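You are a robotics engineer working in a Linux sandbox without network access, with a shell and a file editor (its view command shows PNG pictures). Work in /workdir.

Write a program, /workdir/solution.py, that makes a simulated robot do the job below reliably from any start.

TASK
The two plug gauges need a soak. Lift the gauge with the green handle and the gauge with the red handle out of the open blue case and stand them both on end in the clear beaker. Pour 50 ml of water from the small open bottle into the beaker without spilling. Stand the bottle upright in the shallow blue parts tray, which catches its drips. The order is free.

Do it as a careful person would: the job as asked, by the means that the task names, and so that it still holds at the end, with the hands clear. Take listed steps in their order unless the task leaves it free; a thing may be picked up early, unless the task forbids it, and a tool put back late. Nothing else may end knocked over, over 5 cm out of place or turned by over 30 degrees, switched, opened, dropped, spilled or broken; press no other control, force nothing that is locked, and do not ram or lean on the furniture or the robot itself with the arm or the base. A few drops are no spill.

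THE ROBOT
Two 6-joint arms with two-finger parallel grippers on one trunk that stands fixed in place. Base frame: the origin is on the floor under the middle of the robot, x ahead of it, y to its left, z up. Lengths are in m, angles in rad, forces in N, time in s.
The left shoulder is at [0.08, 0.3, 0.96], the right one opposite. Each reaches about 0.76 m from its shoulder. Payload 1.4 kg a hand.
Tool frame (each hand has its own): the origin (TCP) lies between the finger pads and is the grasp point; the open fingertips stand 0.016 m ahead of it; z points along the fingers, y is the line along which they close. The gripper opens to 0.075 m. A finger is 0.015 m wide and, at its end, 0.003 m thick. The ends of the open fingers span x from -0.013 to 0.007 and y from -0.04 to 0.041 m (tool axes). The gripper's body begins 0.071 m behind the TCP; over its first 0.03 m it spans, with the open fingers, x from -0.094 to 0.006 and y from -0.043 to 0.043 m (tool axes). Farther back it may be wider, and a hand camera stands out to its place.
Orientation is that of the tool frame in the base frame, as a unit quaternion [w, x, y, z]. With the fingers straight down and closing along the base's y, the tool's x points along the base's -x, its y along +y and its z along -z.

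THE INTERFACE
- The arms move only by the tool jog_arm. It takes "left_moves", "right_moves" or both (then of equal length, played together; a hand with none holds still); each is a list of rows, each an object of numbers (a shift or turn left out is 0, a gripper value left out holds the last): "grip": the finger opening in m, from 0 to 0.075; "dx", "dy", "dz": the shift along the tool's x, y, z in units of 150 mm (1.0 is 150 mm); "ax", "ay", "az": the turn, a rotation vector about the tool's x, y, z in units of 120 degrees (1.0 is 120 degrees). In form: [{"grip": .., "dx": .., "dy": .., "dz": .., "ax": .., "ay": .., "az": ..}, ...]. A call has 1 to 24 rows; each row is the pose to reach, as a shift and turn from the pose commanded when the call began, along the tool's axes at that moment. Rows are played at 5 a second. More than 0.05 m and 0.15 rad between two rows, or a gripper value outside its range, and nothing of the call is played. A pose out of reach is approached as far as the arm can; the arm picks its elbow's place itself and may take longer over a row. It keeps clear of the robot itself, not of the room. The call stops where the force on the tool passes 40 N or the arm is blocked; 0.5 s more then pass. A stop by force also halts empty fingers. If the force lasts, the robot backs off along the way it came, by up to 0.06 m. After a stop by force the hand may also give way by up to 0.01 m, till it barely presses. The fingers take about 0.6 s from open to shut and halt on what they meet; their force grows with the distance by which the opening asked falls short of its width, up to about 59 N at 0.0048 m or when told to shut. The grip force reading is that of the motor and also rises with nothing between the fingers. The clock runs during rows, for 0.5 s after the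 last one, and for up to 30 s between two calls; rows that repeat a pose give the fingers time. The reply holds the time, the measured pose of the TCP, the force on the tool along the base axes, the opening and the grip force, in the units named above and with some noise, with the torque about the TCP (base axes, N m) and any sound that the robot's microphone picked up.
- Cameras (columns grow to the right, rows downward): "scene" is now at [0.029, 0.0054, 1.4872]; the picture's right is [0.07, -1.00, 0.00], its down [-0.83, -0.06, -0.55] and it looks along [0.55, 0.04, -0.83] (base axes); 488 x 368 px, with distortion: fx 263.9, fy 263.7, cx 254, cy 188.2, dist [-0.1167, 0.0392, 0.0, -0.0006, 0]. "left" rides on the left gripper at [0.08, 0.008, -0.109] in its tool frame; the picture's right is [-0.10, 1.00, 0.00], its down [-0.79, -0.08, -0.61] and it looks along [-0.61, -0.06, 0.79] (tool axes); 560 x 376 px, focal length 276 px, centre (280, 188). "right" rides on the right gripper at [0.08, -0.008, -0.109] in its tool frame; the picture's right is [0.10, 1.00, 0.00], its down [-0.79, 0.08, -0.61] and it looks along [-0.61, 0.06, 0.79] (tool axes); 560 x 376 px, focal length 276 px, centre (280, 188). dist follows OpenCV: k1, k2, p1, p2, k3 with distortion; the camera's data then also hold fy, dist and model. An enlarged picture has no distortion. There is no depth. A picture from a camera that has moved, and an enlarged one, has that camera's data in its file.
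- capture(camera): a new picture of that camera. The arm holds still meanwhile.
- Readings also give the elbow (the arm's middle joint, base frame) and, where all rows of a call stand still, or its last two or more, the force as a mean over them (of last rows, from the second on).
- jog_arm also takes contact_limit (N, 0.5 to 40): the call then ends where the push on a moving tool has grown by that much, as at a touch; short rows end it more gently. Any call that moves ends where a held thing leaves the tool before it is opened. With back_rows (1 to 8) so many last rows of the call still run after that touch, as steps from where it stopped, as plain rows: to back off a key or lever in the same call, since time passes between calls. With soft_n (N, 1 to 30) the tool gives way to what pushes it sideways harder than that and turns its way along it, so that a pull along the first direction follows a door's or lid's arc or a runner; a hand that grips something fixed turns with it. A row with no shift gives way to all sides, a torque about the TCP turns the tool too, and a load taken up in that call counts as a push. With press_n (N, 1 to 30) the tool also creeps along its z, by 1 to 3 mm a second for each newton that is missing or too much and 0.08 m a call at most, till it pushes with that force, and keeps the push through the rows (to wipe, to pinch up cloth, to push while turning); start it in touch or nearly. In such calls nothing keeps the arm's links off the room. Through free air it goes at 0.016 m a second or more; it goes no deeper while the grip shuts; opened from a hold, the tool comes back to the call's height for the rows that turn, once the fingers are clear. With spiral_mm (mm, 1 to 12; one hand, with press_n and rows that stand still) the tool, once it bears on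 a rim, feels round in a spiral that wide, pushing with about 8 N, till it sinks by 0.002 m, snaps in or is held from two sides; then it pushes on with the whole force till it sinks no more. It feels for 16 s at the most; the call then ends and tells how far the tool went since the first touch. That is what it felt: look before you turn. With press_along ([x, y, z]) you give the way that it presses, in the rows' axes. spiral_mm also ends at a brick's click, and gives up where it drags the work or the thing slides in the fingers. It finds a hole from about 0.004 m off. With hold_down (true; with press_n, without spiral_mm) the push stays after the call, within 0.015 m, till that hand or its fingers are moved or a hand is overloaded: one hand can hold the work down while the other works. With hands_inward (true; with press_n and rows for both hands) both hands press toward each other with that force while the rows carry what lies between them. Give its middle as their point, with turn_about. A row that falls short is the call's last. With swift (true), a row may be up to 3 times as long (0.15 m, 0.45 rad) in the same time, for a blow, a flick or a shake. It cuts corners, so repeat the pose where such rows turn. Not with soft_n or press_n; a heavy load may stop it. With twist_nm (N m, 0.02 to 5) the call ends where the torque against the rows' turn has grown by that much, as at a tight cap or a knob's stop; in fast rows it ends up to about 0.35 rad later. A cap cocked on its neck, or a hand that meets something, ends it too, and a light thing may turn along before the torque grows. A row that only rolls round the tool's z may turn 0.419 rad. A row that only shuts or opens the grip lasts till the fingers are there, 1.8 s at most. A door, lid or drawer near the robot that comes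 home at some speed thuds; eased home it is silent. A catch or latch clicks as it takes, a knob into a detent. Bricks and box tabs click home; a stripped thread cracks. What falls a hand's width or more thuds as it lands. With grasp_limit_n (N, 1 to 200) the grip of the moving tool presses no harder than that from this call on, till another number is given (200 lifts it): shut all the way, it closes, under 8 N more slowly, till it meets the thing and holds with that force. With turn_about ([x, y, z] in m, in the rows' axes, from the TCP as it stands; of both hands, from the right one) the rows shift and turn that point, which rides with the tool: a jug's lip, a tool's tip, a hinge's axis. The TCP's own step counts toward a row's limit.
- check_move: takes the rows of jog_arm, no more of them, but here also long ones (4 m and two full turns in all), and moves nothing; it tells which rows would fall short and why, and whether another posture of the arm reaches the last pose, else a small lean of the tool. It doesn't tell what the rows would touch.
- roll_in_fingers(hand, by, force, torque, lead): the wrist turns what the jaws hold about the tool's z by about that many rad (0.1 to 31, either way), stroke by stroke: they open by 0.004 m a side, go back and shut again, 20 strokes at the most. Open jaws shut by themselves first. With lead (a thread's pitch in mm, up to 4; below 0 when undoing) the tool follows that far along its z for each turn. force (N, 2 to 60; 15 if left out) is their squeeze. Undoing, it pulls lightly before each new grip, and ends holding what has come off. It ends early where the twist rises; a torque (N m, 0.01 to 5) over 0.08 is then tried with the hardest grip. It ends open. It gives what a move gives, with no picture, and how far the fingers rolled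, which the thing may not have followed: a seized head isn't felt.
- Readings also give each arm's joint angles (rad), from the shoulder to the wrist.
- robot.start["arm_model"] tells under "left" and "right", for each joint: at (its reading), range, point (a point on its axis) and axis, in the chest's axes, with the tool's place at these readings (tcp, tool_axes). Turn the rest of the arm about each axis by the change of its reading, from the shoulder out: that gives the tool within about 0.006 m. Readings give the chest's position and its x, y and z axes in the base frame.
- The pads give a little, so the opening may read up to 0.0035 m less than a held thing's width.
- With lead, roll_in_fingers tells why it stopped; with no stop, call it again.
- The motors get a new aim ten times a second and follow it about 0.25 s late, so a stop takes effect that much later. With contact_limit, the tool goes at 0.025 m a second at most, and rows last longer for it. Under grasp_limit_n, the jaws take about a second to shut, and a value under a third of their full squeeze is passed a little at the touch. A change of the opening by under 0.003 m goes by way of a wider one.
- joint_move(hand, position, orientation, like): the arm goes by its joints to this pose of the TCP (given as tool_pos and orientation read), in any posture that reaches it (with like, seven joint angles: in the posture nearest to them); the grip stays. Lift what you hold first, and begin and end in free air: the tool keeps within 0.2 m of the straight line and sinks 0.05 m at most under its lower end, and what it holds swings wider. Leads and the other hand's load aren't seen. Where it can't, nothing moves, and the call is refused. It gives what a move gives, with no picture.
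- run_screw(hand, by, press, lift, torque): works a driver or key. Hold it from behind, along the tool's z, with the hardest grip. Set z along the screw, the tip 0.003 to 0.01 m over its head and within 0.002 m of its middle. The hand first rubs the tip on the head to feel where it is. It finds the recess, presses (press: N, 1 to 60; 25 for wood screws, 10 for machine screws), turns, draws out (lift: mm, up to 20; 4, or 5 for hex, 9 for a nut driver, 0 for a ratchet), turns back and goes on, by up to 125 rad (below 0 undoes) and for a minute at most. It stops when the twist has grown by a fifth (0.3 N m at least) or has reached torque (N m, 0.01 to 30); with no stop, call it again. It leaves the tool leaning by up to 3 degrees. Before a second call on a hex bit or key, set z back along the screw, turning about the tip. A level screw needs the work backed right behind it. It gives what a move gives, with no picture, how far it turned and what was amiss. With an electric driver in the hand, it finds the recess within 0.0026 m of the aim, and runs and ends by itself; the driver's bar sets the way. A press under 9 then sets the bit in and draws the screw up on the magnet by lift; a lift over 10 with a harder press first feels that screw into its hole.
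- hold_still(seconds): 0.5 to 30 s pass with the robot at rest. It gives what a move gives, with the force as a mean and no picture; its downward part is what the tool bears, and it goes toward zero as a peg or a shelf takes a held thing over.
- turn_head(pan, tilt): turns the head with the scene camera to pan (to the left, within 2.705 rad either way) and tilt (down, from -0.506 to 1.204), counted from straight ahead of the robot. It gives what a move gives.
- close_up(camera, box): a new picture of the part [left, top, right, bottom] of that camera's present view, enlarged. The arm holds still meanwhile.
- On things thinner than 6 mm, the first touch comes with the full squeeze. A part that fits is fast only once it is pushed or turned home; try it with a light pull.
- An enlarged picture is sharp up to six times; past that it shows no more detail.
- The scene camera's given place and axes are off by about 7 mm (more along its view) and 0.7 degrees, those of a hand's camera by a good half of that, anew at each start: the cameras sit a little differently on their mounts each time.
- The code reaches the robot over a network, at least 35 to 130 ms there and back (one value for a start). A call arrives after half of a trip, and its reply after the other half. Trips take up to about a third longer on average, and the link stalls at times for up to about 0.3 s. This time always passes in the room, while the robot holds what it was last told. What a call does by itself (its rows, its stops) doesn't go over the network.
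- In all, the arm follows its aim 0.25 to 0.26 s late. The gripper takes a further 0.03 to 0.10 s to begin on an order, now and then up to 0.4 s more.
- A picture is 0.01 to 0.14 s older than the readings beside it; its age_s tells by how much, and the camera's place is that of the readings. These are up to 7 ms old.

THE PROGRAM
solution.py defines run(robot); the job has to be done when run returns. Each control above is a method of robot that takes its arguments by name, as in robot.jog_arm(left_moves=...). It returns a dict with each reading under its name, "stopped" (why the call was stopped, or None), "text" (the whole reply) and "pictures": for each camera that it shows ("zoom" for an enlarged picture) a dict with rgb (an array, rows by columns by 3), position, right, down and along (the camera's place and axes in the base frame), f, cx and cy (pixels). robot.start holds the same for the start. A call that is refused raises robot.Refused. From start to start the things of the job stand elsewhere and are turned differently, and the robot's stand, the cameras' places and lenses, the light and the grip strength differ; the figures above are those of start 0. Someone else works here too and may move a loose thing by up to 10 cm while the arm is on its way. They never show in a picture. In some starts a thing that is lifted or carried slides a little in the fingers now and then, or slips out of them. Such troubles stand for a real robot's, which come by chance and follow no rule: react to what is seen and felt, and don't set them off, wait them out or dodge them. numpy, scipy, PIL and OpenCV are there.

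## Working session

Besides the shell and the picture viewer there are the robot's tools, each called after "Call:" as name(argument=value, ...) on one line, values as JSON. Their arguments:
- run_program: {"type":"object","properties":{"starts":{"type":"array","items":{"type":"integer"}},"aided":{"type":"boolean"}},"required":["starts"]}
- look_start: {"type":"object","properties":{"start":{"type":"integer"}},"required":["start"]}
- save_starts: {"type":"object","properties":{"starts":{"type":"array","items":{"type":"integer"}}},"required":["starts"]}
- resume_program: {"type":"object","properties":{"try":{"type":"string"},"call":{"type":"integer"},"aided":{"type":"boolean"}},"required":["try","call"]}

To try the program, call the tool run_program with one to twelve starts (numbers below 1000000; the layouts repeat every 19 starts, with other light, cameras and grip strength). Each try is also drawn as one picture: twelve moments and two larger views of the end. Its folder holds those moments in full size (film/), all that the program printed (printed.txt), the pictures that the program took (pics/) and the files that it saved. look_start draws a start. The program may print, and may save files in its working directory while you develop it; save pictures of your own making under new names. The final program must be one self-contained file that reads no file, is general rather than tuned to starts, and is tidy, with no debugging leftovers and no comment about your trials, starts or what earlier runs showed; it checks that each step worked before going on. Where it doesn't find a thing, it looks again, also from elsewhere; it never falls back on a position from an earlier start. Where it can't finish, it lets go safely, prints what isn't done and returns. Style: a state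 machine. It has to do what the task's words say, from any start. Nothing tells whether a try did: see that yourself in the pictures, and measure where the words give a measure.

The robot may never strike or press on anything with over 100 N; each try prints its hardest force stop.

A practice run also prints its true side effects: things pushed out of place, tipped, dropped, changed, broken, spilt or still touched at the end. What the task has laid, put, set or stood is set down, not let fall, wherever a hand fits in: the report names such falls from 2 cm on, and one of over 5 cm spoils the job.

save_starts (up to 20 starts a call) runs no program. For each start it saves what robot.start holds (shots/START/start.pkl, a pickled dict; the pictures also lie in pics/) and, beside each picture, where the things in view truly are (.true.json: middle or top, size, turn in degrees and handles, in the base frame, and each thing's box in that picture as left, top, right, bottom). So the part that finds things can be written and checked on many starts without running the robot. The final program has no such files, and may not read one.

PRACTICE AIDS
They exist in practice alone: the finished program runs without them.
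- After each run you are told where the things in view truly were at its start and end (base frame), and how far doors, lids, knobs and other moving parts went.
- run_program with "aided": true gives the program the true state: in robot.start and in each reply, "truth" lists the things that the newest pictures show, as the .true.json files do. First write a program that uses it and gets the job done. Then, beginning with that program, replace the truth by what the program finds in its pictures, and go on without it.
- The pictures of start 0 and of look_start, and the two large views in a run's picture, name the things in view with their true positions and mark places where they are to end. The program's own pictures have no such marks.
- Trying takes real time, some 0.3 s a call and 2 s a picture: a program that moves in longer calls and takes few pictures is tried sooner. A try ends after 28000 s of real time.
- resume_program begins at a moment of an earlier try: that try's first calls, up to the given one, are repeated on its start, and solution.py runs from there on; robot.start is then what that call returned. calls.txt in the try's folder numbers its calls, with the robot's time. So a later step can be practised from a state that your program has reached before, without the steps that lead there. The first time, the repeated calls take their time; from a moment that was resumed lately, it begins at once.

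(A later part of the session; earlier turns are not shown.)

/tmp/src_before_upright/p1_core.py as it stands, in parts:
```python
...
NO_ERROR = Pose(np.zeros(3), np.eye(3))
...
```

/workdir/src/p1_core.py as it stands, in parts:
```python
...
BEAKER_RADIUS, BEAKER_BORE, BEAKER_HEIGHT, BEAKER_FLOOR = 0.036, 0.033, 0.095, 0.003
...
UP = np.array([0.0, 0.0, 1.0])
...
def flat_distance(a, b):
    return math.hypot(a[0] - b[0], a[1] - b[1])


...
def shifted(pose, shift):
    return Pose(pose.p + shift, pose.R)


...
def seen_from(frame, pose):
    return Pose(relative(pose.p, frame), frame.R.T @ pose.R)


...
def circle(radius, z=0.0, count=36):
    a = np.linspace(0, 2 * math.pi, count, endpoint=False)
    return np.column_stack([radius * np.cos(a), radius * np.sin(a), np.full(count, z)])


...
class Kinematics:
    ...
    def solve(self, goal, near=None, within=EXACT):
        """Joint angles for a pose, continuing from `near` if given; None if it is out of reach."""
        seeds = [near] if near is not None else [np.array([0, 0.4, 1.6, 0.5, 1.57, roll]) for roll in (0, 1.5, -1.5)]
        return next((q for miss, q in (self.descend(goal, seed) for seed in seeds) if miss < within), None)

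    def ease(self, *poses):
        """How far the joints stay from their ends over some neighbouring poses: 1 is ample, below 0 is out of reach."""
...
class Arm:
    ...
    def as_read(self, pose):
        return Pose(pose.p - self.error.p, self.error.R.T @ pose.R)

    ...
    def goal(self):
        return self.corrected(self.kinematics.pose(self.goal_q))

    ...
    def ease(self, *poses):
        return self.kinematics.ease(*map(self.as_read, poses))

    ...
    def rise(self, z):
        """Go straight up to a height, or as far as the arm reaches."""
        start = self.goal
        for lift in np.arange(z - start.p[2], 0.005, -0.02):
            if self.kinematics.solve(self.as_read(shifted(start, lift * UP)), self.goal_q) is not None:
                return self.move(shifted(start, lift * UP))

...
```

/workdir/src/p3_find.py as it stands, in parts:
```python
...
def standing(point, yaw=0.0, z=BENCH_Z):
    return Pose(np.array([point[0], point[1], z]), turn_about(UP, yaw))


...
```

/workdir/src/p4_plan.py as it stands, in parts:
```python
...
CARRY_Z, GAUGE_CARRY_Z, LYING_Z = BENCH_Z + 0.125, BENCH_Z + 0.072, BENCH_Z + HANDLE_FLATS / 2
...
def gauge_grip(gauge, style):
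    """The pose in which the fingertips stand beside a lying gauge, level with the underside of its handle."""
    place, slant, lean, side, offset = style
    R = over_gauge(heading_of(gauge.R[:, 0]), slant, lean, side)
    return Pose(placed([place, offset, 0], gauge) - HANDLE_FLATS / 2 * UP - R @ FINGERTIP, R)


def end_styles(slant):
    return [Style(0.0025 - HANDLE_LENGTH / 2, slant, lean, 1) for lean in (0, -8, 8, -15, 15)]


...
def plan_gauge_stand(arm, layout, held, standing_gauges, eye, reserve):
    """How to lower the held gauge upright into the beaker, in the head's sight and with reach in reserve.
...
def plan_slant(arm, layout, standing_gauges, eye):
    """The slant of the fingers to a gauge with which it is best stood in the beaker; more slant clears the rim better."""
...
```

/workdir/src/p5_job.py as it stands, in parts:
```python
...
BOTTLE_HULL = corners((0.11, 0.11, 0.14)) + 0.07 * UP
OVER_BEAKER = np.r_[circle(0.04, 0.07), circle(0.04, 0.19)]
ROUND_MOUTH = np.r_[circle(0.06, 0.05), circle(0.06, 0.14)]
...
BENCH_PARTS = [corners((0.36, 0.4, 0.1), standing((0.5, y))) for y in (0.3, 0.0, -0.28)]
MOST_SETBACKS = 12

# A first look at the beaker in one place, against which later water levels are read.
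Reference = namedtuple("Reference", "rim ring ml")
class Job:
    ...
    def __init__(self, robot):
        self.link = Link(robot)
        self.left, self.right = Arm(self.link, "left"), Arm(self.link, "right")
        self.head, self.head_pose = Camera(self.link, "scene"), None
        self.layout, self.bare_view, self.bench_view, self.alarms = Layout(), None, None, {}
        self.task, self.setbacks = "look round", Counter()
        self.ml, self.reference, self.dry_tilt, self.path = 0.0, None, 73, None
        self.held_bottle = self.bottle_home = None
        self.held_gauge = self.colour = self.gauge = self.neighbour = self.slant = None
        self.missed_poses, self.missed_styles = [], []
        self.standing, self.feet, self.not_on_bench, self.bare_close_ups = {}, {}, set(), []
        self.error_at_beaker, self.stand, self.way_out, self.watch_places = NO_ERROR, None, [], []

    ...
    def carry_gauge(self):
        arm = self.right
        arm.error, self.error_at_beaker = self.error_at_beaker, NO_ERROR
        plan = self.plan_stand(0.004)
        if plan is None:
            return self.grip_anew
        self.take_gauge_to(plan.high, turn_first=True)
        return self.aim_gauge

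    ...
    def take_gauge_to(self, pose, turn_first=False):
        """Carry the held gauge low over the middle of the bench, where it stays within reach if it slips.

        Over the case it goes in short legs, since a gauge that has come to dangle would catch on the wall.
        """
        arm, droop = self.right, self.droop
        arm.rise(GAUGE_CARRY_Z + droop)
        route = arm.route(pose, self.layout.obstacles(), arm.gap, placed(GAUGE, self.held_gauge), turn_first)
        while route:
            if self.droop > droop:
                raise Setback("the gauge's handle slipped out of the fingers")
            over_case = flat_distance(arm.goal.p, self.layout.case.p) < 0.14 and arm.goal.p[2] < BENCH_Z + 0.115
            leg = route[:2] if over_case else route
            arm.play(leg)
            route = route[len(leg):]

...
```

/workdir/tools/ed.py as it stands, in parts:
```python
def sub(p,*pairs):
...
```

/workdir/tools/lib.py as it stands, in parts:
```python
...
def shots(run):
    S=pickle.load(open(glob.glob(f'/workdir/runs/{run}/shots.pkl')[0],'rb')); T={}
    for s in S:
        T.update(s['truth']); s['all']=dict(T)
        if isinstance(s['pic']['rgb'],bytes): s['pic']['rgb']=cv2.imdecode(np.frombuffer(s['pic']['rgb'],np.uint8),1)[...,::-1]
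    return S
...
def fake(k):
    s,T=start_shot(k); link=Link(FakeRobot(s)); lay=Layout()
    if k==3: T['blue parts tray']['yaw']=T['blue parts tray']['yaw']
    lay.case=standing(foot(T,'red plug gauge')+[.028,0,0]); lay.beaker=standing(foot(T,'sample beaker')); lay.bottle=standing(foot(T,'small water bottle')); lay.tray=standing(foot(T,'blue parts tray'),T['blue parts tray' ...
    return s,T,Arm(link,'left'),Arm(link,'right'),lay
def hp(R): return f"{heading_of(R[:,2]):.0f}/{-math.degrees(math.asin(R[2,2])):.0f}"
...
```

```bash
cd /workdir; cat /tmp/r4.py; cat tools/lib.py | head -60; cat tools/ed.py; cat tools/build.sh; for k in 135 136 137 138 139 140 141 142 143 144 145 146; do echo "== $k"; cat runs/049_start$k/printed.txt; done
```

```text
import sys; sys.path.insert(0,'/workdir/tools')
from lib import *
for k in range(19):
    s,T,L,Rr,lay=fake(k); eye=np.array(s['pictures']['scene']['position']); st=[]; out=f'{k} {lay.beaker.p[:2]}'
    for n in range(2):
        t=time.time(); sl=plan_slant(Rr,lay,st,eye); g=standing((0,0),z=LYING_Z); held=seen_from(gauge_grip(g,end_styles(sl)[0]),g)
        r=plan_gauge_stand(Rr,lay,held,st,eye,0.002); d=r.way_down[-1]; G=composed(d,held)
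        b=gripper_points(.019); b=np.concatenate([b-[0,0,z] for z in np.arange(0,.0048,.0004)]); P=placed(b[b[:,2]>-.07],d)-lay.beaker.p
        c=(P[np.hypot(P[:,0],P[:,1])>BEAKER_BORE,2].min()-BEAKER_HEIGHT)*1000
        out+=f" | sl {sl} {hp(d.R)} foot {np.rint(1000*(placed(GAUGE_FOOT,G)-lay.beaker.p)@turn_about(UP,heading_of(d.R[:,2]))).astype(int)} lean {angle_between(G.R[:,0],-UP):.0f} c {c:.1f} gap {[round(1000*float(room_from_gauge(o,placed(GAUGE,G))),1) for o in st]} {time.time()-t:.1f}s"
        f=placed(GAUGE_FOOT,G); st.append(Pose(np.array([f[0],f[1],.884+.053]),turn_between([1,0,0],-UP)))
    print(out)
import sys,glob,pickle,json,os,time
def _load(*parts):
    src=''.join(open(f'/workdir/src/{p}.py').read() for p in parts)
    exec(compile(src,'parts','exec'),globals())
_load(*[os.path.basename(f)[:-3] for f in sorted(glob.glob('/workdir/src/p[0-9]_*.py'))])
np.set_printoptions(precision=4,suppress=True,linewidth=200)
def start_shot(k):
    s=pickle.load(open(f'/workdir/shots/{k}/start.pkl','rb'))
    t=json.load(open(glob.glob(f'/workdir/shots/{k}/pics/*scene*.true.json')[0]))
    return s,{x['name']:x for x in t['things']}
def shots(run):
    S=pickle.load(open(glob.glob(f'/workdir/runs/{run}/shots.pkl')[0],'rb')); T={}
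    for s in S:
        T.update(s['truth']); s['all']=dict(T)
        if isinstance(s['pic']['rgb'],bytes): s['pic']['rgb']=cv2.imdecode(np.frombuffer(s['pic']['rgb'],np.uint8),1)[...,::-1]
    return S
def foot(T,n): return np.array([*T[n]['centre'][:2],0.88])
def tool_of(s):
    r=s['read']; c=s['cam']; w,x,y,z=r[c+'_orientation']
    return Pose(np.array(r[c+'_tool_pos']),Rotation.from_quat([x,y,z,w]).as_matrix())
def draw(view,pts,col=(0,255,255),img=None,sc=1):
    if img is None: img=cv2.resize(np.clip(view.rgb[...,::-1],0,255).astype(np.uint8),None,fx=sc,fy=sc,interpolation=cv2.INTER_CUBIC).copy()
    for u,v in view.project(np.reshape(pts,(-1,3))):
        if abs(u)<5000 and abs(v)<5000: cv2.circle(img,(int(((u+.5)*sc-.5)*16),int(((v+.5)*sc-.5)*16)),12,col,-1,cv2.LINE_AA,4)
    return img
def mont(out,ims,cols,sc=1):
    ims=[cv2.resize(a,None,fx=sc,fy=sc,interpolation=cv2.INTER_AREA) for a in ims]
    H=max(a.shape[0] for a in ims);W=max(a.shape[1] for a in ims)
    M=np.zeros((-(-len(ims)//cols)*H,cols*W,3),np.uint8)
    for i,a in enumerate(ims): M[i//cols*H:i//cols*H+a.shape[0],i%cols*W:i%cols*W+a.shape[1]]=a if a.ndim==3 else a[...,None]
    cv2.imwrite(out,M)
def edges_of(view,image,outline,pose,reach,least):
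    points,normals=np.hsplit(outline(view,pose),[3]); W=placed(points,pose); px=view.project(W)
    st=np.arange(-reach-3,reach+3.1,.25); s=px[:,None]+normals[:,None]*st[:,None]
    val=ndimage.map_coordinates(image,[s[...,1],s[...,0]],order=1,mode='nearest')
    f=-14*ndimage.gaussian_filter1d(val,4,axis=1,order=1,mode='nearest'); f[:,abs(st)>reach]=0
    b=np.argmax(f*(1-.4*abs(st)/reach),1); ok=(f.max(1)>least)&view.shows(W,2)
    return W[ok],normals[ok],(px+normals*st[b][:,None])[ok]
def beaker_axis(T):
    b=T['sample beaker']; return foot(T,'sample beaker')-0.002*level(b['yaw']+180)
def pnp(view,T,init=None,use='KBTCG'):
    import copy
    r,g,b=cv2.split(np.log(cv2.GaussianBlur(view.rgb,(0,0),.6)+8)); tint=np.clip(np.minimum((g-r)/.12-.35,(b-g)/.05+2.5),0,1)
    C=foot(T,'red plug gauge')+[.028,0,0] if 'blue gauge case' not in T else foot(T,'blue gauge case')
    M=[]
    if 'K' in use: M+=[(-view.shade(),band_outline(FOOT_RING),standing(beaker_axis(T)),.1)]
    if 'B' in use: M+=[(view.paint('label'),label_outline,standing(foot(T,'small water bottle')),.3)]
    if 'T' in use and 'blue parts tray' in T: M+=[(tint,silhouette(TRAY),standing(foot(T,'blue parts tray'),T['blue parts tray']['yaw']),.3)]
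    if 'C' in use: M+=[(view.paint('case'),silhouette(corners(CASE_SIZE,CASE_BOX)),standing(C),.3)]
    if 'G' in use: M+=[(view.paint(c),silhouette(HANDLE),Pose(np.array(T[c+' plug gauge']['centre'])+[0,.012,0],turn_about(UP,-90)),.3) for c in('red','green')]
    M=[m for m in M if relative(m[2].p,view.pose)[2]>0.08]
    v=copy.copy(view); p0=view.pose; x=np.zeros(6) if init is None else np.r_[0,0,0,init]
    def setp(x): v.pose=Pose(p0.p+x[:3],turn(x[3:])@p0.R)
    for reach in (14,8,5,3,2):
        setp(x); E=[edges_of(v,im,o,p,reach,l) for im,o,p,l in M]; W,N,P=(np.concatenate(e) for e in zip(*E))
        def res(x): setp(x); return np.r_[((v.project(W)-P)*N).sum(1)/max(reach/4,.7),x[:3]/.02]
        x=least_squares(res,x,loss='cauchy',x_scale=.01).x
    r=res(x); return v,x,(abs(r)<2).sum(),np.concatenate([placed(o(v,p)[:,:3],p) for im,o,p,l in M])
class FakeRobot:
    Refused=RuntimeError
def sub(p,*pairs):
    p='/workdir/src/'+p+'.py'; s=open(p).read()
    for a,b in pairs:
        if isinstance(a,tuple):
            i=s.index(a[0]); j=s.index(a[1],i) if a[1] else len(s); s=s[:i]+b+s[j:]
        else:
            assert a in s,a; s=s.replace(a,b)
    open(p,'w').write(s)
#!/bin/bash
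# build.sh [dev [extra.py]]
cd /workdir
cat src/p[0-9]_*.py > solution.py
[ "$1" = dev ] && cat src/dev.py $2 >> solution.py
python -m py_compile solution.py && wc -l solution.py
== 135
Setback in 'stand the green gauge': the right arm stopped short: stopped in row 7 (right hand): the held thing left the tool; the commanded pose is now the measured one
50 ml are in the beaker. The job is done.
== 136
Setback in 'stand the green gauge': the right arm stopped short: stopped in row 13 (right hand): the held thing left the tool; the commanded pose is now the measured one
50 ml are in the beaker. The job is done.
== 137
49 ml are in the beaker. The job is done.
== 138
Setback in 'stand the green gauge': the gauge is not where it was
Setback in 'stand the green gauge': the fingers missed the gauge's handle
49 ml are in the beaker. The job is done.
== 139
51 ml are in the beaker. The job is done.
== 140
50 ml are in the beaker. The job is done.
== 141
49 ml are in the beaker. The job is done.
== 142
47 ml are in the beaker. The job is done.
== 143
Setback in 'stand the red gauge': the gauge slipped out of the fingers
Setback in 'look round': the right arm stopped short: stopped in row 1 (right hand): the held thing left the tool; the commanded pose is now the measured one
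Setback in 'stand the red gauge': the beaker has been moved
Setback in 'stand the red gauge': the beaker has been moved
49 ml are in the beaker. The job is done.
== 144
48 ml are in the beaker. The job is done.
== 145
Setback in 'stand the red gauge': the right arm stopped short: stopped in row 2 (right hand): the held thing left the tool; the commanded pose is now the measured one
49 ml are in the beaker. The job is done.
== 146
Setback in 'stand the green gauge': the gauge did not go down into the beaker
Setback in 'look round': not found: beaker
50 ml are in the beaker. The job is done.
```

```bash
cd /workdir; ls runs/*/log.txt | awk -F/ '{print $2}' | cut -c1-3 | uniq -c | tail -12; cat > /tmp/z1.py <<'E'
import sys; sys.path.insert(0,'/workdir/tools')
from lib import *
import re
for d in sorted(glob.glob('/workdir/runs/04[0-5]_*')):
    if not os.path.exists(d+'/shots.pkl'): continue
    S=pickle.load(open(d+'/shots.pkl','rb')); prev=None; out=[]; T={}
    for i,s in enumerate(S):
        T.update(s['truth'])
        if s['tag']=='aim_gauge' and prev!='aim_gauge':
            for s2 in S[i:i+3]: T.update(s2['truth'])
            g=T[s['colour']+' plug gauge']
            out.append(f"{s['colour'][0]} tip {1000*(g['foot_top_z'][0]-.975):.0f} (err0 {1000*s['rerr'][0][2]:.0f})")
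        prev=s['tag']
    print(os.path.basename(d),' | '.join(out))
E
python /tmp/z1.py
```

```text
      6 030
      4 031
     12 032
      2 033
      2 034
      4 040
      2 041
      2 042
      4 043
      2 045
      1 047
      1 048
040_start100 r tip 13 (err0 0) | r tip 32 (err0 -17) | r tip 22 (err0 -17) | r tip 31 (err0 -19) | g tip 35 (err0 -18)
040_start102 r tip 22 (err0 0) | g tip 34 (err0 -12)
040_start107 r tip 41 (err0 0) | r tip 33 (err0 8) | r tip 34 (err0 7) | r tip 32 (err0 8) | r tip 34 (err0 7) | r tip 37 (err0 7) | r tip 31 (err0 6) | r tip 34 (err0 5) | r tip 34 (err0 6) | r tip 34 (err0 5) | g tip 35 (err0 5)
040_start30 r tip 21 (err0 0) | r tip 27 (err0 -11) | r tip 25 (err0 -11) | r tip 31 (err0 -11) | r tip 22 (err0 -11) | r tip 33 (err0 -10) | g tip 32 (err0 -11)
041_start100 
041_start30 
042_start100 
042_start30 
043_start100 r tip 14 (err0 0) | r tip 29 (err0 -19) | r tip 29 (err0 -18) | r tip 27 (err0 -17) | r tip 26 (err0 -18) | r tip 27 (err0 -15) | g tip 27 (err0 -12)
043_start30 r tip 24 (err0 0) | r tip 28 (err0 -12) | r tip 32 (err0 -11) | r tip 28 (err0 -12) | r tip 37 (err0 -9) | r tip 31 (err0 -12) | r tip 34 (err0 -10) | r tip 31 (err0 -8) | g tip 24 (err0 -5)
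043_start33 r tip 20 (err0 0) | r tip 20 (err0 -6) | r tip 28 (err0 -7) | r tip 22 (err0 -7) | r tip 19 (err0 -7) | r tip 28 (err0 -5) | r tip 18 (err0 -4) | r tip 16 (err0 -5) | r tip 22 (err0 -4) | r tip 24 (err0 -4) | g tip 27 (err0 -4)
043_start47 r tip 10 (err0 0) | r tip 26 (err0 -16) | r tip 21 (err0 -16) | r tip 25 (err0 -17) | r tip 19 (err0 -16) | r tip 22 (err0 -16) | r tip 20 (err0 -16) | r tip -76 (err0 -16) | r tip 18 (err0 -15) | g tip 32 (err0 -18) | g tip 31 (err0 -18) | g tip 28 (err0 -18) | g tip 28 (err0 -18) | g tip 30 (err0 -18) | g tip 30 (err0 -18) | g tip 30 (err0 -18) | g tip 28 (err0 -18) | g tip 31 (err0 -18) | g tip 29 (err0 -18) | g tip 28 (err0 -18) | g tip 30 (err0 -18)
045_start15 r tip 32 (err0 0)
045_start7 r tip 16 (err0 0)
```

```bash
cd /workdir; cat src/x_level.py; sed -n 60,100p tools/lib.py; grep -n "def spot_held_gauge" -A32 src/p3_find.py; grep -n "def close_up" -A28 src/p2_view.py
```

```text
_fin=Job.finish
def finish(self):
    r=_fin(self)
    b=self.layout.beaker; want=heading_of(b.R[:,0])-90; opts=[]
    for arm in (self.left,self.right):
        for h in range(-90,91,10):
            R=pointing(h,38); pose=Pose(b.p+0.045*UP-0.215*level(h)-R@HAND_CAMERA,R)
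            if least_room(self.layout.obstacles(),gripper_points(.075),pose,shifted(pose,.05*UP))>0.012 and arm.ease(pose,shifted(pose,.12*UP))>0.1:
                opts.append((angle_between(level(h),level(want)),arm.side,arm,pose))
    if not opts: note('no side'); return r
    off,_,arm,pose=min(opts,key=lambda o:o[:2]); note('side',arm.side,off); STATE[0]='side'
    arm.error=NO_ERROR; arm.travel(shifted(pose,.12*UP),self.layout.obstacles(),grip=.075); arm.move(pose); arm.settle()
    arm.camera.look(); arm.camera.close_up(placed(np.r_[circle(.04,-.01),circle(.04,.08)],b)); arm.rise(1.08); self.park(arm)
    return r
Job.finish=finish
def DEV(j): j.ml=50
Job.get_ready=lambda self:self.survey
Job.choose=lambda self:self.finish
    Refused=RuntimeError
    def __init__(s,start): s.start=start
def fake(k):
    s,T=start_shot(k); link=Link(FakeRobot(s)); lay=Layout()
    if k==3: T['blue parts tray']['yaw']=T['blue parts tray']['yaw']
    lay.case=standing(foot(T,'red plug gauge')+[.028,0,0]); lay.beaker=standing(foot(T,'sample beaker')); lay.bottle=standing(foot(T,'small water bottle')); lay.tray=standing(foot(T,'blue parts tray'),T['blue parts tray']['yaw'])
    return s,T,Arm(link,'left'),Arm(link,'right'),lay
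def hp(R): return f"{heading_of(R[:,2]):.0f}/{-math.degrees(math.asin(R[2,2])):.0f}"
def hv(s):
    v=View(s['pic']); tool=tool_of(s); err=Pose(*s['error']); true=Pose(tool.p+err.p,err.R@tool.R)
    v.pose=composed(true,shifted(seen_from(tool,v.pose),s['misfit'])); return v,true
def lay_of(s):
    lay=Layout()
    for k,p in s['lay'].items(): setattr(lay,k,p and Pose(*p))
    return lay
357:def spot_held_gauge(bare, view, colour, guess, within):
358-    """Fit a held gauge in the view of a camera that stands still; the fit says nothing about its distance.
359-
360-    The gauge shows as a change from the bare view: a coloured handle that ends in lighter steel.
361-    """
362-    rays = view.rays(np.dstack(np.meshgrid(*map(np.arange, view.size))))
363-    before = np.dstack([bare.sample(channel, view.pose.p + rays) for channel in cv2.split(bare.rgb)])
364-    change = cv2.GaussianBlur(np.log((view.rgb + 8) / (before + 8)), (0, 0), 1.2)
365-    change = np.minimum(np.abs(change - np.median(change, axis=(0, 1))).max(axis=2) / 0.3, 1)
366-    joint, down = placed(GAUGE_JOINT, guess), guess.R[:, 0]
367-    side, sight = unit(np.cross(down, joint - view.pose.p)), turn_between(UP, joint - view.pose.p)
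368-    shifts = np.array(list(itertools.product(np.arange(-within, within, 0.0008), repeat=2))) @ sight[:, :2].T
369-
370-    def mean(image, alongs, besides):
371-        points = [joint + along * down + beside * side for along, beside in itertools.product(alongs, besides)]
372-        return view.sample(image, shifts[:, None] + points).mean(axis=1)
373-
374-    handle, steel = (np.linspace(-0.02, -0.004, 4), (-0.005, 0, 0.005)), (np.linspace(0.009, 0.027, 5), (-0.003, 0, 0.003))
375-    around = (handle[0], (-0.0095, 0.0095)), (steel[0], (-0.0075, 0.0075)), ((0.035, 0.039), steel[1])
376-    paint, shade = view.paint(colour), view.shade(1.2)
377-    scores = mean(change, *handle) + mean(change, *steel) - 2 * np.mean([mean(change, *part) for part in around], axis=0)
378-    scores += mean(paint, *handle) - mean(paint, *steel) + np.clip(mean(shade, *steel) - mean(shade, *handle), 0, 0.7)
379-    guess = shifted(guess, shifts[np.argmax(scores)])
380-    return fit_outline(view, paint * change, lower_handle, guess, (0.004, 0.004, 0.004, 0, 0.07, 0.07), (10, 6, 4, 3))
381-
382-
383-def cross_sights(views, gauges):
384-    """The place of a gauge's joint and its direction, from its poses in two views, and how far the views disagree."""
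385-    rays = [unit(placed(GAUGE_JOINT, gauge) - view.pose.p) for view, gauge in zip(views, gauges)]
386-    across = [np.eye(3) - np.outer(ray, ray) for ray in rays]
387-    joint = np.linalg.solve(sum(across), sum(part @ view.pose.p for part, view in zip(across, views)))
388-    way = unit(np.cross(*(np.cross(ray, gauge.R[:, 0]) for ray, gauge in zip(rays, gauges))))
389-    return joint, way * np.sign(-way[2]), 2 * np.linalg.norm(across[0] @ (joint - views[0].pose.p))
114:    def close_up(self, points):
115-        """An enlarged picture of some points; the camera must not have moved since its last look."""
116-        return self.view(self.link.call("close_up", camera=self.name, box=self.wide.box_round(points))["pictures"]["zoom"])
117-
118-
119-def likeness(before, now, region, hidden, play):
120-    """How alike the edges in a region of two views are, shifted by up to `play` pixels; 1 if too few of them show."""
121-    old, new = (np.dstack(np.gradient(view.shade())) for view in (before, now))
122-    seen = region & ~hidden
123-    if (old[seen] ** 2).sum() < 0.25 * (old[region] ** 2).sum() or not seen.any():
124-        return 1.0
125-    return max(unit(old[seen].ravel()) @ unit(np.roll(new, shift, (0, 1))[seen].ravel())
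126-               for shift in itertools.product(range(-play, play + 1), repeat=2))
127-
128-
129-Fit = namedtuple("Fit", "pose share")
130-
131-
132-def blobs(mask, close=1):
133-    """The pixels of each patch of a mask, largest first."""
134-    labels, count = ndimage.label(cv2.morphologyEx(mask.astype(np.uint8), cv2.MORPH_CLOSE, np.ones((close, close))))
135-    patches = ndimage.value_indices(labels, ignore_value=0).values()
136-    return sorted((np.column_stack(p[::-1]).astype(np.float32) for p in patches if len(p[0]) > 12), key=len, reverse=True)
137-
138-
139-def traced(view, pose, loop, count=80):
140-    """Evenly spread points of a model's closed loop, with their outward normals in the picture."""
141-    loop = np.r_[loop, loop[:1]]
142-    pixels = view.project(placed(loop, pose))
```

```bash
cd /workdir; for k in 142 144; do echo == $k; grep -n "" runs/049_start$k/calls.txt | cut -c1-70 | sed -n '1,3p'; awk '{print $1,$2,$3,$4,$5,$6}' runs/049_start$k/calls.txt | sed -n '120,215p' | cut -c1-44 | paste - - - | column -t -s$'\t'; done
```

```text
== 142
1:1 1.4 s jog_arm
2:2 2.2 s jog_arm
3:3 2.3 s capture
== 144
1:1 2.4 s jog_arm
2:2 3.3 s jog_arm
3:3 3.4 s capturebash: column: command not found
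bash: column: command not found
```

```bash
cd /workdir; cat > /tmp/e50.py <<'E'
exec(open('/workdir/tools/ed.py').read())
sub('p5_job',
("MOST_SETBACKS = 12\n", "MOST_SETBACKS = 12\nSAG = shifted(NO_ERROR, -0.013 * UP)  # till the cameras know better, a hand over the beaker is taken to be lower than it reads\n"),
("self.error_at_beaker, self.stand, self.way_out, self.watch_places = NO_ERROR, None, [], []","self.error_at_beaker, self.stand, self.way_out, self.watch_places = SAG, None, [], []"),
("arm.error, self.error_at_beaker = self.error_at_beaker, NO_ERROR","arm.error, self.error_at_beaker = self.error_at_beaker, SAG"),
("""        arm, droop = self.right, self.droop
        arm.rise(GAUGE_CARRY_Z + droop)
""","""        arm, droop = self.right, self.droop
        over_beaker = flat_distance(arm.goal.p, self.layout.beaker.p) < 2 * BEAKER_RADIUS
        arm.rise(max(GAUGE_CARRY_Z + droop, arm.goal.p[2] + 0.028 * over_beaker))
"""),
("OVER_BEAKER = np.r_[circle(0.04, 0.07), circle(0.04, 0.19)]","OVER_BEAKER = np.r_[circle(0.04, 0.07), circle(0.04, 0.2)]"),
)
E
python /tmp/e50.py; grep -n "def box_round" -A12 src/p2_view.py; cat > /tmp/r5.py <<'E'
import sys; sys.path.insert(0,'/workdir/tools')
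from lib import *
from multiprocessing import Pool
def one(k):
    s,T,L,Rr,lay=fake(k); eye=np.array(s['pictures']['scene']['position']); st=[]; out=f'{k} {lay.beaker.p[:2]}'
    sl=plan_slant(Rr,lay,st,eye); g=standing((0,0),z=LYING_Z); held=seen_from(gauge_grip(g,end_styles(sl)[0]),g)
    for e in (NO_ERROR,SAG):
        Rr.error=e
        r=plan_gauge_stand(Rr,lay,held,st,eye,0.004)
        if r is None: out+=' | None'; continue
        up=[l for l in (.028,.008) if Rr.kinematics.solve(Rr.as_read(shifted(r.high,l*UP))) is not None]
        out+=f" | sl {sl} {hp(r.way_down[-1].R)} {hp(r.high.R)} score {1000*r.score:.1f} ease {Rr.ease(r.high):.2f} rise {up[:1]}"
    return out
for o in Pool(4).map(one,range(19)): print(o)
E
time python /tmp/r5.py; for k in 142 144; do echo == $k; awk '{printf "%s:%s ",$1,substr($4,1,2)}' runs/049_start$k/calls.txt | cut -c650-1600; echo; done
```

```text
62:    def box_round(self, points):
63-        """The box for a close-up that shows all the points."""
64-        pixels = self.project(points)
65-        low, high = pixels.min(axis=0), pixels.max(axis=0)
66-        half = self.size / 2 * np.clip(((high - low) / self.size).max(), 1 / 6, 1)
67-        middle = np.clip((low + high) / 2, half, self.size - half)
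68-        return [int(v) for v in (*(middle - half), *(middle + half))]
69-
70-    def mask(self, *bodies):
71-        """The pixels that convex bodies cover."""
72-        mask = np.zeros(self.rgb.shape[:2], np.uint8)
73-        for points in bodies:
74-            ahead = np.linalg.norm(points - self.pose.p, axis=1) < 2 * relative(points, self.pose)[:, 2]
0 [ 0.528 -0.005] | sl 34 41/34 41/34 score 16.4 ease 1.00 rise [0.028] | sl 34 41/34 41/34 score 16.4 ease 1.00 rise [0.028]
1 [0.46  0.067] | sl 34 49/34 49/34 score 15.0 ease 1.00 rise [0.028] | sl 34 49/34 49/34 score 15.0 ease 1.00 rise [0.028]
2 [0.474 0.017] | sl 34 45/34 45/34 score 15.0 ease 1.00 rise [0.028] | sl 34 45/34 45/34 score 15.0 ease 1.00 rise [0.028]
3 [0.418 0.053] | sl 34 49/34 49/34 score 15.0 ease 1.00 rise [0.028] | sl 34 49/34 49/34 score 15.0 ease 1.00 rise [0.028]
4 [0.61  0.029] | sl 30 56/30 56/18 score 15.7 ease 1.00 rise [0.028] | sl 30 56/30 56/18 score 15.7 ease 0.99 rise [0.028]
5 [0.44  0.096] | sl 34 53/34 53/34 score 15.0 ease 1.00 rise [0.028] | sl 34 53/34 53/34 score 15.0 ease 1.00 rise [0.028]
6 [ 0.464 -0.003] | sl 34 53/34 53/34 score 16.2 ease 1.00 rise [0.028] | sl 34 53/34 53/34 score 16.2 ease 1.00 rise [0.028]
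7 [0.514 0.028] | sl 34 32/34 32/34 score 15.6 ease 1.00 rise [0.028] | sl 34 32/34 32/34 score 15.6 ease 1.00 rise [0.028]
8 [0.43  0.063] | sl 34 46/34 46/34 score 15.0 ease 1.00 rise [0.028] | sl 34 46/34 46/34 score 15.0 ease 1.00 rise [0.028]
9 [0.414 0.074] | sl 34 49/34 49/34 score 15.0 ease 1.00 rise [0.028] | sl 34 49/34 49/34 score 15.0 ease 1.00 rise [0.028]
10 [0.574 0.095] | sl 30 37/30 37/18 score 14.4 ease 1.00 rise [0.028] | sl 30 37/30 37/18 score 14.4 ease 1.00 rise [0.028]
11 [ 0.531 -0.01 ] | sl 34 52/34 52/34 score 14.4 ease 1.00 rise [0.028] | sl 34 39/34 39/34 score 14.4 ease 1.00 rise [0.028]
12 [0.475 0.012] | sl 34 44/34 44/34 score 15.0 ease 1.00 rise [0.028] | sl 34 44/34 44/34 score 15.0 ease 1.00 rise [0.028]
13 [0.601 0.108] | sl 26 53/26 53/14 score 14.2 ease 1.00 rise [0.028] | sl 26 41/26 41/14 score 12.5 ease 1.00 rise [0.028]
14 [0.515 0.001] | sl 34 40/34 40/34 score 15.0 ease 1.00 rise [0.028] | sl 34 40/34 40/34 score 15.0 ease 1.00 rise [0.028]
15 [0.531 0.013] | sl 34 57/34 57/22 score 16.0 ease 1.00 rise [0.028] | sl 34 57/34 57/22 score 16.0 ease 1.00 rise [0.028]
16 [ 0.554 -0.009] | sl 34 40/34 40/22 score 14.8 ease 1.00 rise [0.028] | sl 34 40/34 40/22 score 14.8 ease 1.00 rise [0.028]
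17 [0.552 0.027] | sl 34 55/34 55/22 score 16.0 ease 1.00 rise [0.028] | sl 34 55/34 55/22 score 15.7 ease 1.00 rise [0.028]
18 [0.552 0.065] | sl 34 49/34 49/22 score 14.5 ease 1.00 rise [0.028] | sl 34 49/34 49/22 score 14.5 ease 1.00 rise [0.028]
== 142
09:ho 110:cl 111:ca 112:jo 113:ho 114:cl 115:ho 116:cl 117:ho 118:cl 119:ho 120:cl 121:ho 122:cl 123:ho 124:cl 125:jo 126:jo 127:ca 128:cl 129:jo 130:cl 131:jo 132:ca 133:ca 134:jo 135:ca 136:ca 137:jo 138:jo 139:jo 140:jo 141:jo 142:jo 143:jo 144:jo 145:jo 146:ca 147:jo 148:jo 149:jo 150:jo 151:jo 152:ca 153:cl 154:cl 155:cl 156:ca 157:cl 158:cl 159:jo 160:jo 161:ca 162:jo 163:jo 164:jo 165:jo 166:ca 167:jo 168:jo 169:jo 170:jo 171:ca 172:jo 173:jo 174:jo 175:jo 176:jo 177:jo 178:jo 179:jo 180:ca 181:jo 182:jo 183:jo 184:jo 185:jo 186:jo 187:jo 188:ca 189:ca 190:jo 191:jo 192:jo 193:jo 194:jo 195:jo 196:jo 197:jo 198:jo 199:jo 200:jo 201:jo 202:jo 203:jo 204:ca 205:jo 206:jo 207:jo 208:jo 209:jo 210:jo 211:jo 212:jo 213:jo 214:jo 215:jo 216:jo 217:ca 218:jo 219:ca 220:ca 221:cl 222:cl 223:ca 224:cl 225:cl 226:jo 227:jo 228:jo 229:ca 230:ca 231:cl 232:cl 233:jo 234:jo 235:ca 236:ca 237:cl 238:cl 239:jo 240:jo 241:ca 242:cl 243:cl 244:jo 

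== 144
09:ho 110:cl 111:ca 112:jo 113:ho 114:cl 115:ho 116:cl 117:ho 118:cl 119:ho 120:cl 121:ho 122:cl 123:ho 124:cl 125:jo 126:jo 127:ca 128:cl 129:jo 130:cl 131:jo 132:jo 133:ca 134:ca 135:jo 136:ca 137:ca 138:jo 139:jo 140:jo 141:jo 142:jo 143:jo 144:jo 145:ca 146:jo 147:jo 148:jo 149:jo 150:ca 151:cl 152:cl 153:cl 154:ca 155:cl 156:cl 157:jo 158:jo 159:ca 160:jo 161:jo 162:ca 163:jo 164:jo 165:jo 166:jo 167:ca 168:jo 169:jo 170:ca 171:jo 172:jo 173:jo 174:ca 175:jo 176:jo 177:jo 178:jo 179:jo 180:jo 181:jo 182:jo 183:jo 184:jo 185:ca 186:jo 187:jo 188:jo 189:jo 190:jo 191:jo 192:ca 193:ca 194:jo 195:jo 196:jo 197:jo 198:jo 199:jo 200:jo 201:jo 202:jo 203:jo 204:jo 205:jo 206:jo 207:ca 208:jo 209:jo 210:jo 211:jo 212:jo 213:jo 214:jo 215:jo 216:jo 217:jo 218:jo 219:ca 220:jo 221:ca 222:ca 223:cl 224:cl 225:ca 226:cl 227:cl 228:jo 229:jo 230:jo 231:ca 232:ca 233:cl 234:cl 235:jo 236:jo 237:ca 238:ca 239:cl 240:cl 241:jo 242:jo 243:ca 244:ca 

real	0m11.422s
user	0m20.597s
sys	0m0.778s
```

```bash
cd /workdir; tools/build.sh dev src/x_level.py
```

```text
2208 solution.py
```

Call:
resume_program(try="049_start144", call=149)

```text
start 144: the program ran to its end; ended at 183 s after 12 calls; force stops 0; side effects: none; picture: runs/050_start144/film.png
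truly, at the start (base frame, m): green plug gauge middle [0.541, -0.15, 0.89], turned 180.0 degrees; sample beaker middle [0.531, -0.01, 0.927], turned -76.0 degrees; red plug gauge middle [0.491, -0.15, 0.89], turned 180.0 degrees; small water bottle middle [0.599, 0.299, 0.95], turned -119.0 degrees; parts tray top [0.428, 0.204, 0.884], turned -114.0 degrees; blue parts tray middle [0.428, 0.204, 0.889], turned -114.0 degrees; gauge case catch middle [0.449, -0.128, 0.905], slid to 0.022 (shut 0.0, open 0.022); blue gauge case middle [0.519, -0.15, 0.894], turned -180.0 degrees; belt emergency stop middle [0.455, 0.59, 0.961], slid to 0.0 (shut 0.0, open 0.008); gauge case lid middle [0.606, -0.151, 0.971], turned to 105.0 degrees (shut 0.0, open 105.0); belt speed dial middle [0.545, 0.59, 0.946], turned to 0.0 degrees (shut -90.0, open 90.0)
truly, at the end (base frame, m): green plug gauge middle [0.541, -0.15, 0.89], turned 180.0 degrees; sample beaker middle [0.531, -0.01, 0.927], turned -76.0 degrees; red plug gauge middle [0.491, -0.15, 0.89], turned 180.0 degrees; small water bottle middle [0.432, 0.214, 0.954], turned -164.0 degrees; parts tray top [0.428, 0.204, 0.884], turned -114.0 degrees; belt emergency stop middle [0.455, 0.59, 0.961], slid to 0.0 (shut 0.0, open 0.008); water bottle cap middle [0.45, 0.45, 0.887], turned -180.0 degrees; belt speed dial middle [0.545, 0.59, 0.946], turned to 0.0 degrees (shut -90.0, open 90.0); blue parts tray middle [0.428, 0.204, 0.889], turned -114.0 degrees; right lane switch middle [0.545, 0.685, 0.943], turned to 0.0 degrees (shut -45.0, open 45.0); gauge case catch middle [0.449, -0.128, 0.905], slid to 0.022 (shut 0.0, open 0.022)
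truly, parts that move: gauge case catch slides from 0 (shut) to 22 (open) mm: 22 at the start, 22 to 22 on the way, 22 at the end; belt emergency stop slides from 0 (shut) to 8 (open) mm: 0 at the start, 0 to 0 on the way, 0 at the end; gauge case lid turns from 0 (shut) to 105 (open) degrees: 105 at the start, 105 to 105 on the way, 105 at the end; belt speed dial turns from -90 (shut) to 90 (open) degrees: 0 at the start, 0 to 0 on the way, 0 at the end; right lane switch turns from -45 (shut) to 45 (open) degrees: 0 at the start, 0 to 0 on the way, 0 at the end; left lane switch turns from -45 (shut) to 45 (open) degrees: 0 at the start, 0 to 0 on the way, 0 at the end
50 ml are in the beaker. Not done: stand the red gauge, stand the green gauge.
```

```bash
cd /workdir; cat runs/050_start144/log.txt | cut -c1-150; ls runs/050_start144/pics | tail -3; f=$(ls runs/050_start144/pics/*zoom*.png | tail -1); python -c "
import cv2,sys
a=cv2.imread('$f'); print(a.shape); cv2.imwrite('/workdir/view/a.png',cv2.resize(a,None,fx=2.2,fy=2.2,interpolation=cv2.INTER_CUBIC))"; tools/build.sh; awk 'length>130' solution.py; diff solution.py /tmp/solution_049.py
```

```text
[0 164s] == survey look round
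[4 165s] inspect_beaker ml 50.0 case [ 0.503 -0.141] tray [0.417 0.205] bottle [0.422 0.214] beaker [ 0.512 -0.007]
[4 165s] == finish look round
[4 165s] side left 25.04270955230479
184_left.png
185_zoom.json
185_zoom.png
(376, 560, 3)
2090 solution.py
1465c1465
< OVER_BEAKER = np.r_[circle(0.04, 0.07), circle(0.04, 0.2)]
---
> OVER_BEAKER = np.r_[circle(0.04, 0.07), circle(0.04, 0.19)]
1470d1469
< SAG = shifted(NO_ERROR, -0.013 * UP)  # till the cameras know better, a hand over the beaker is taken to be lower than it reads
1490c1489
<         self.error_at_beaker, self.stand, self.way_out, self.watch_places = SAG, None, [], []
---
>         self.error_at_beaker, self.stand, self.way_out, self.watch_places = NO_ERROR, None, [], []
1782c1781
<         arm.error, self.error_at_beaker = self.error_at_beaker, SAG
---
>         arm.error, self.error_at_beaker = self.error_at_beaker, NO_ERROR
2027,2028c2026
<         over_beaker = flat_distance(arm.goal.p, self.layout.beaker.p) < 2 * BEAKER_RADIUS
<         arm.rise(max(GAUGE_CARRY_Z + droop, arm.goal.p[2] + 0.028 * over_beaker))
---
>         arm.rise(GAUGE_CARRY_Z + droop)
```

View /workdir/view/a.png

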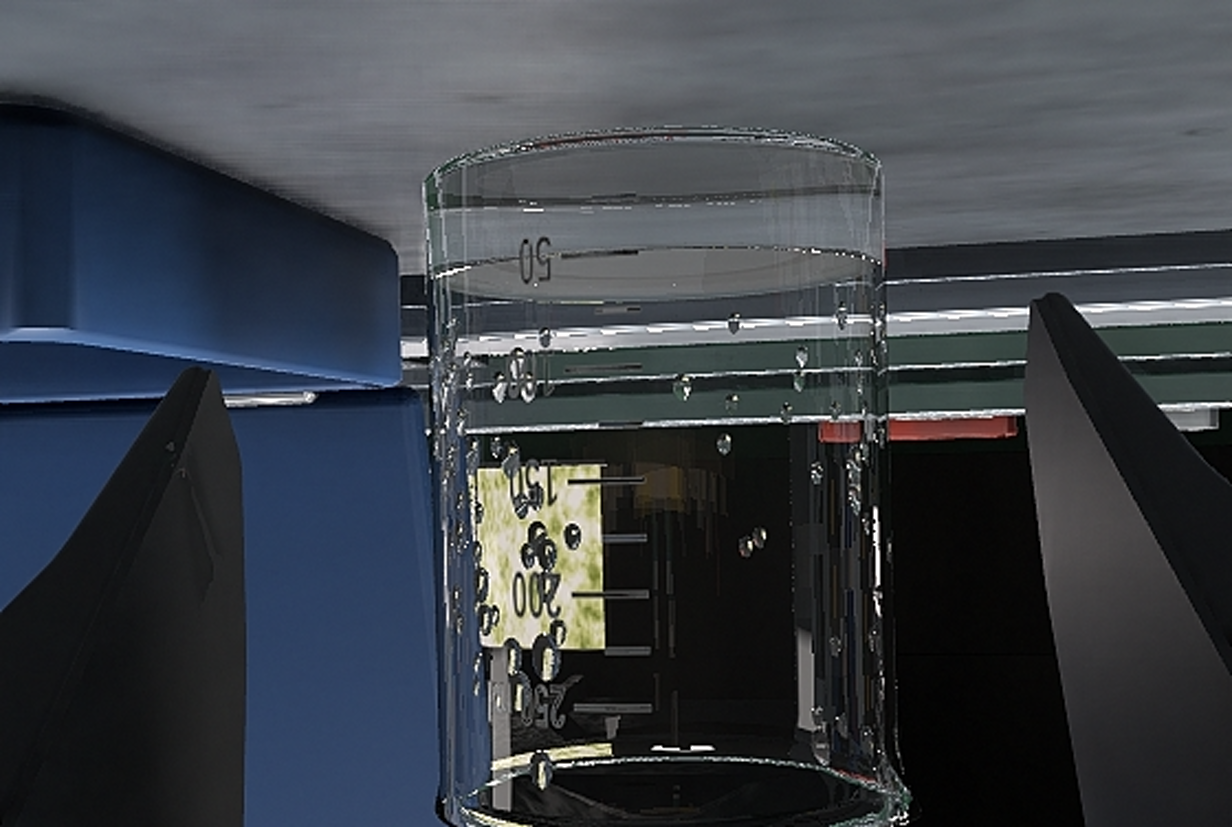

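```bash
cd /workdir; cp solution.py /tmp/solution_051.py; tail -4 solution.py
```

```text
def run(robot):
    Job(robot).run()
```

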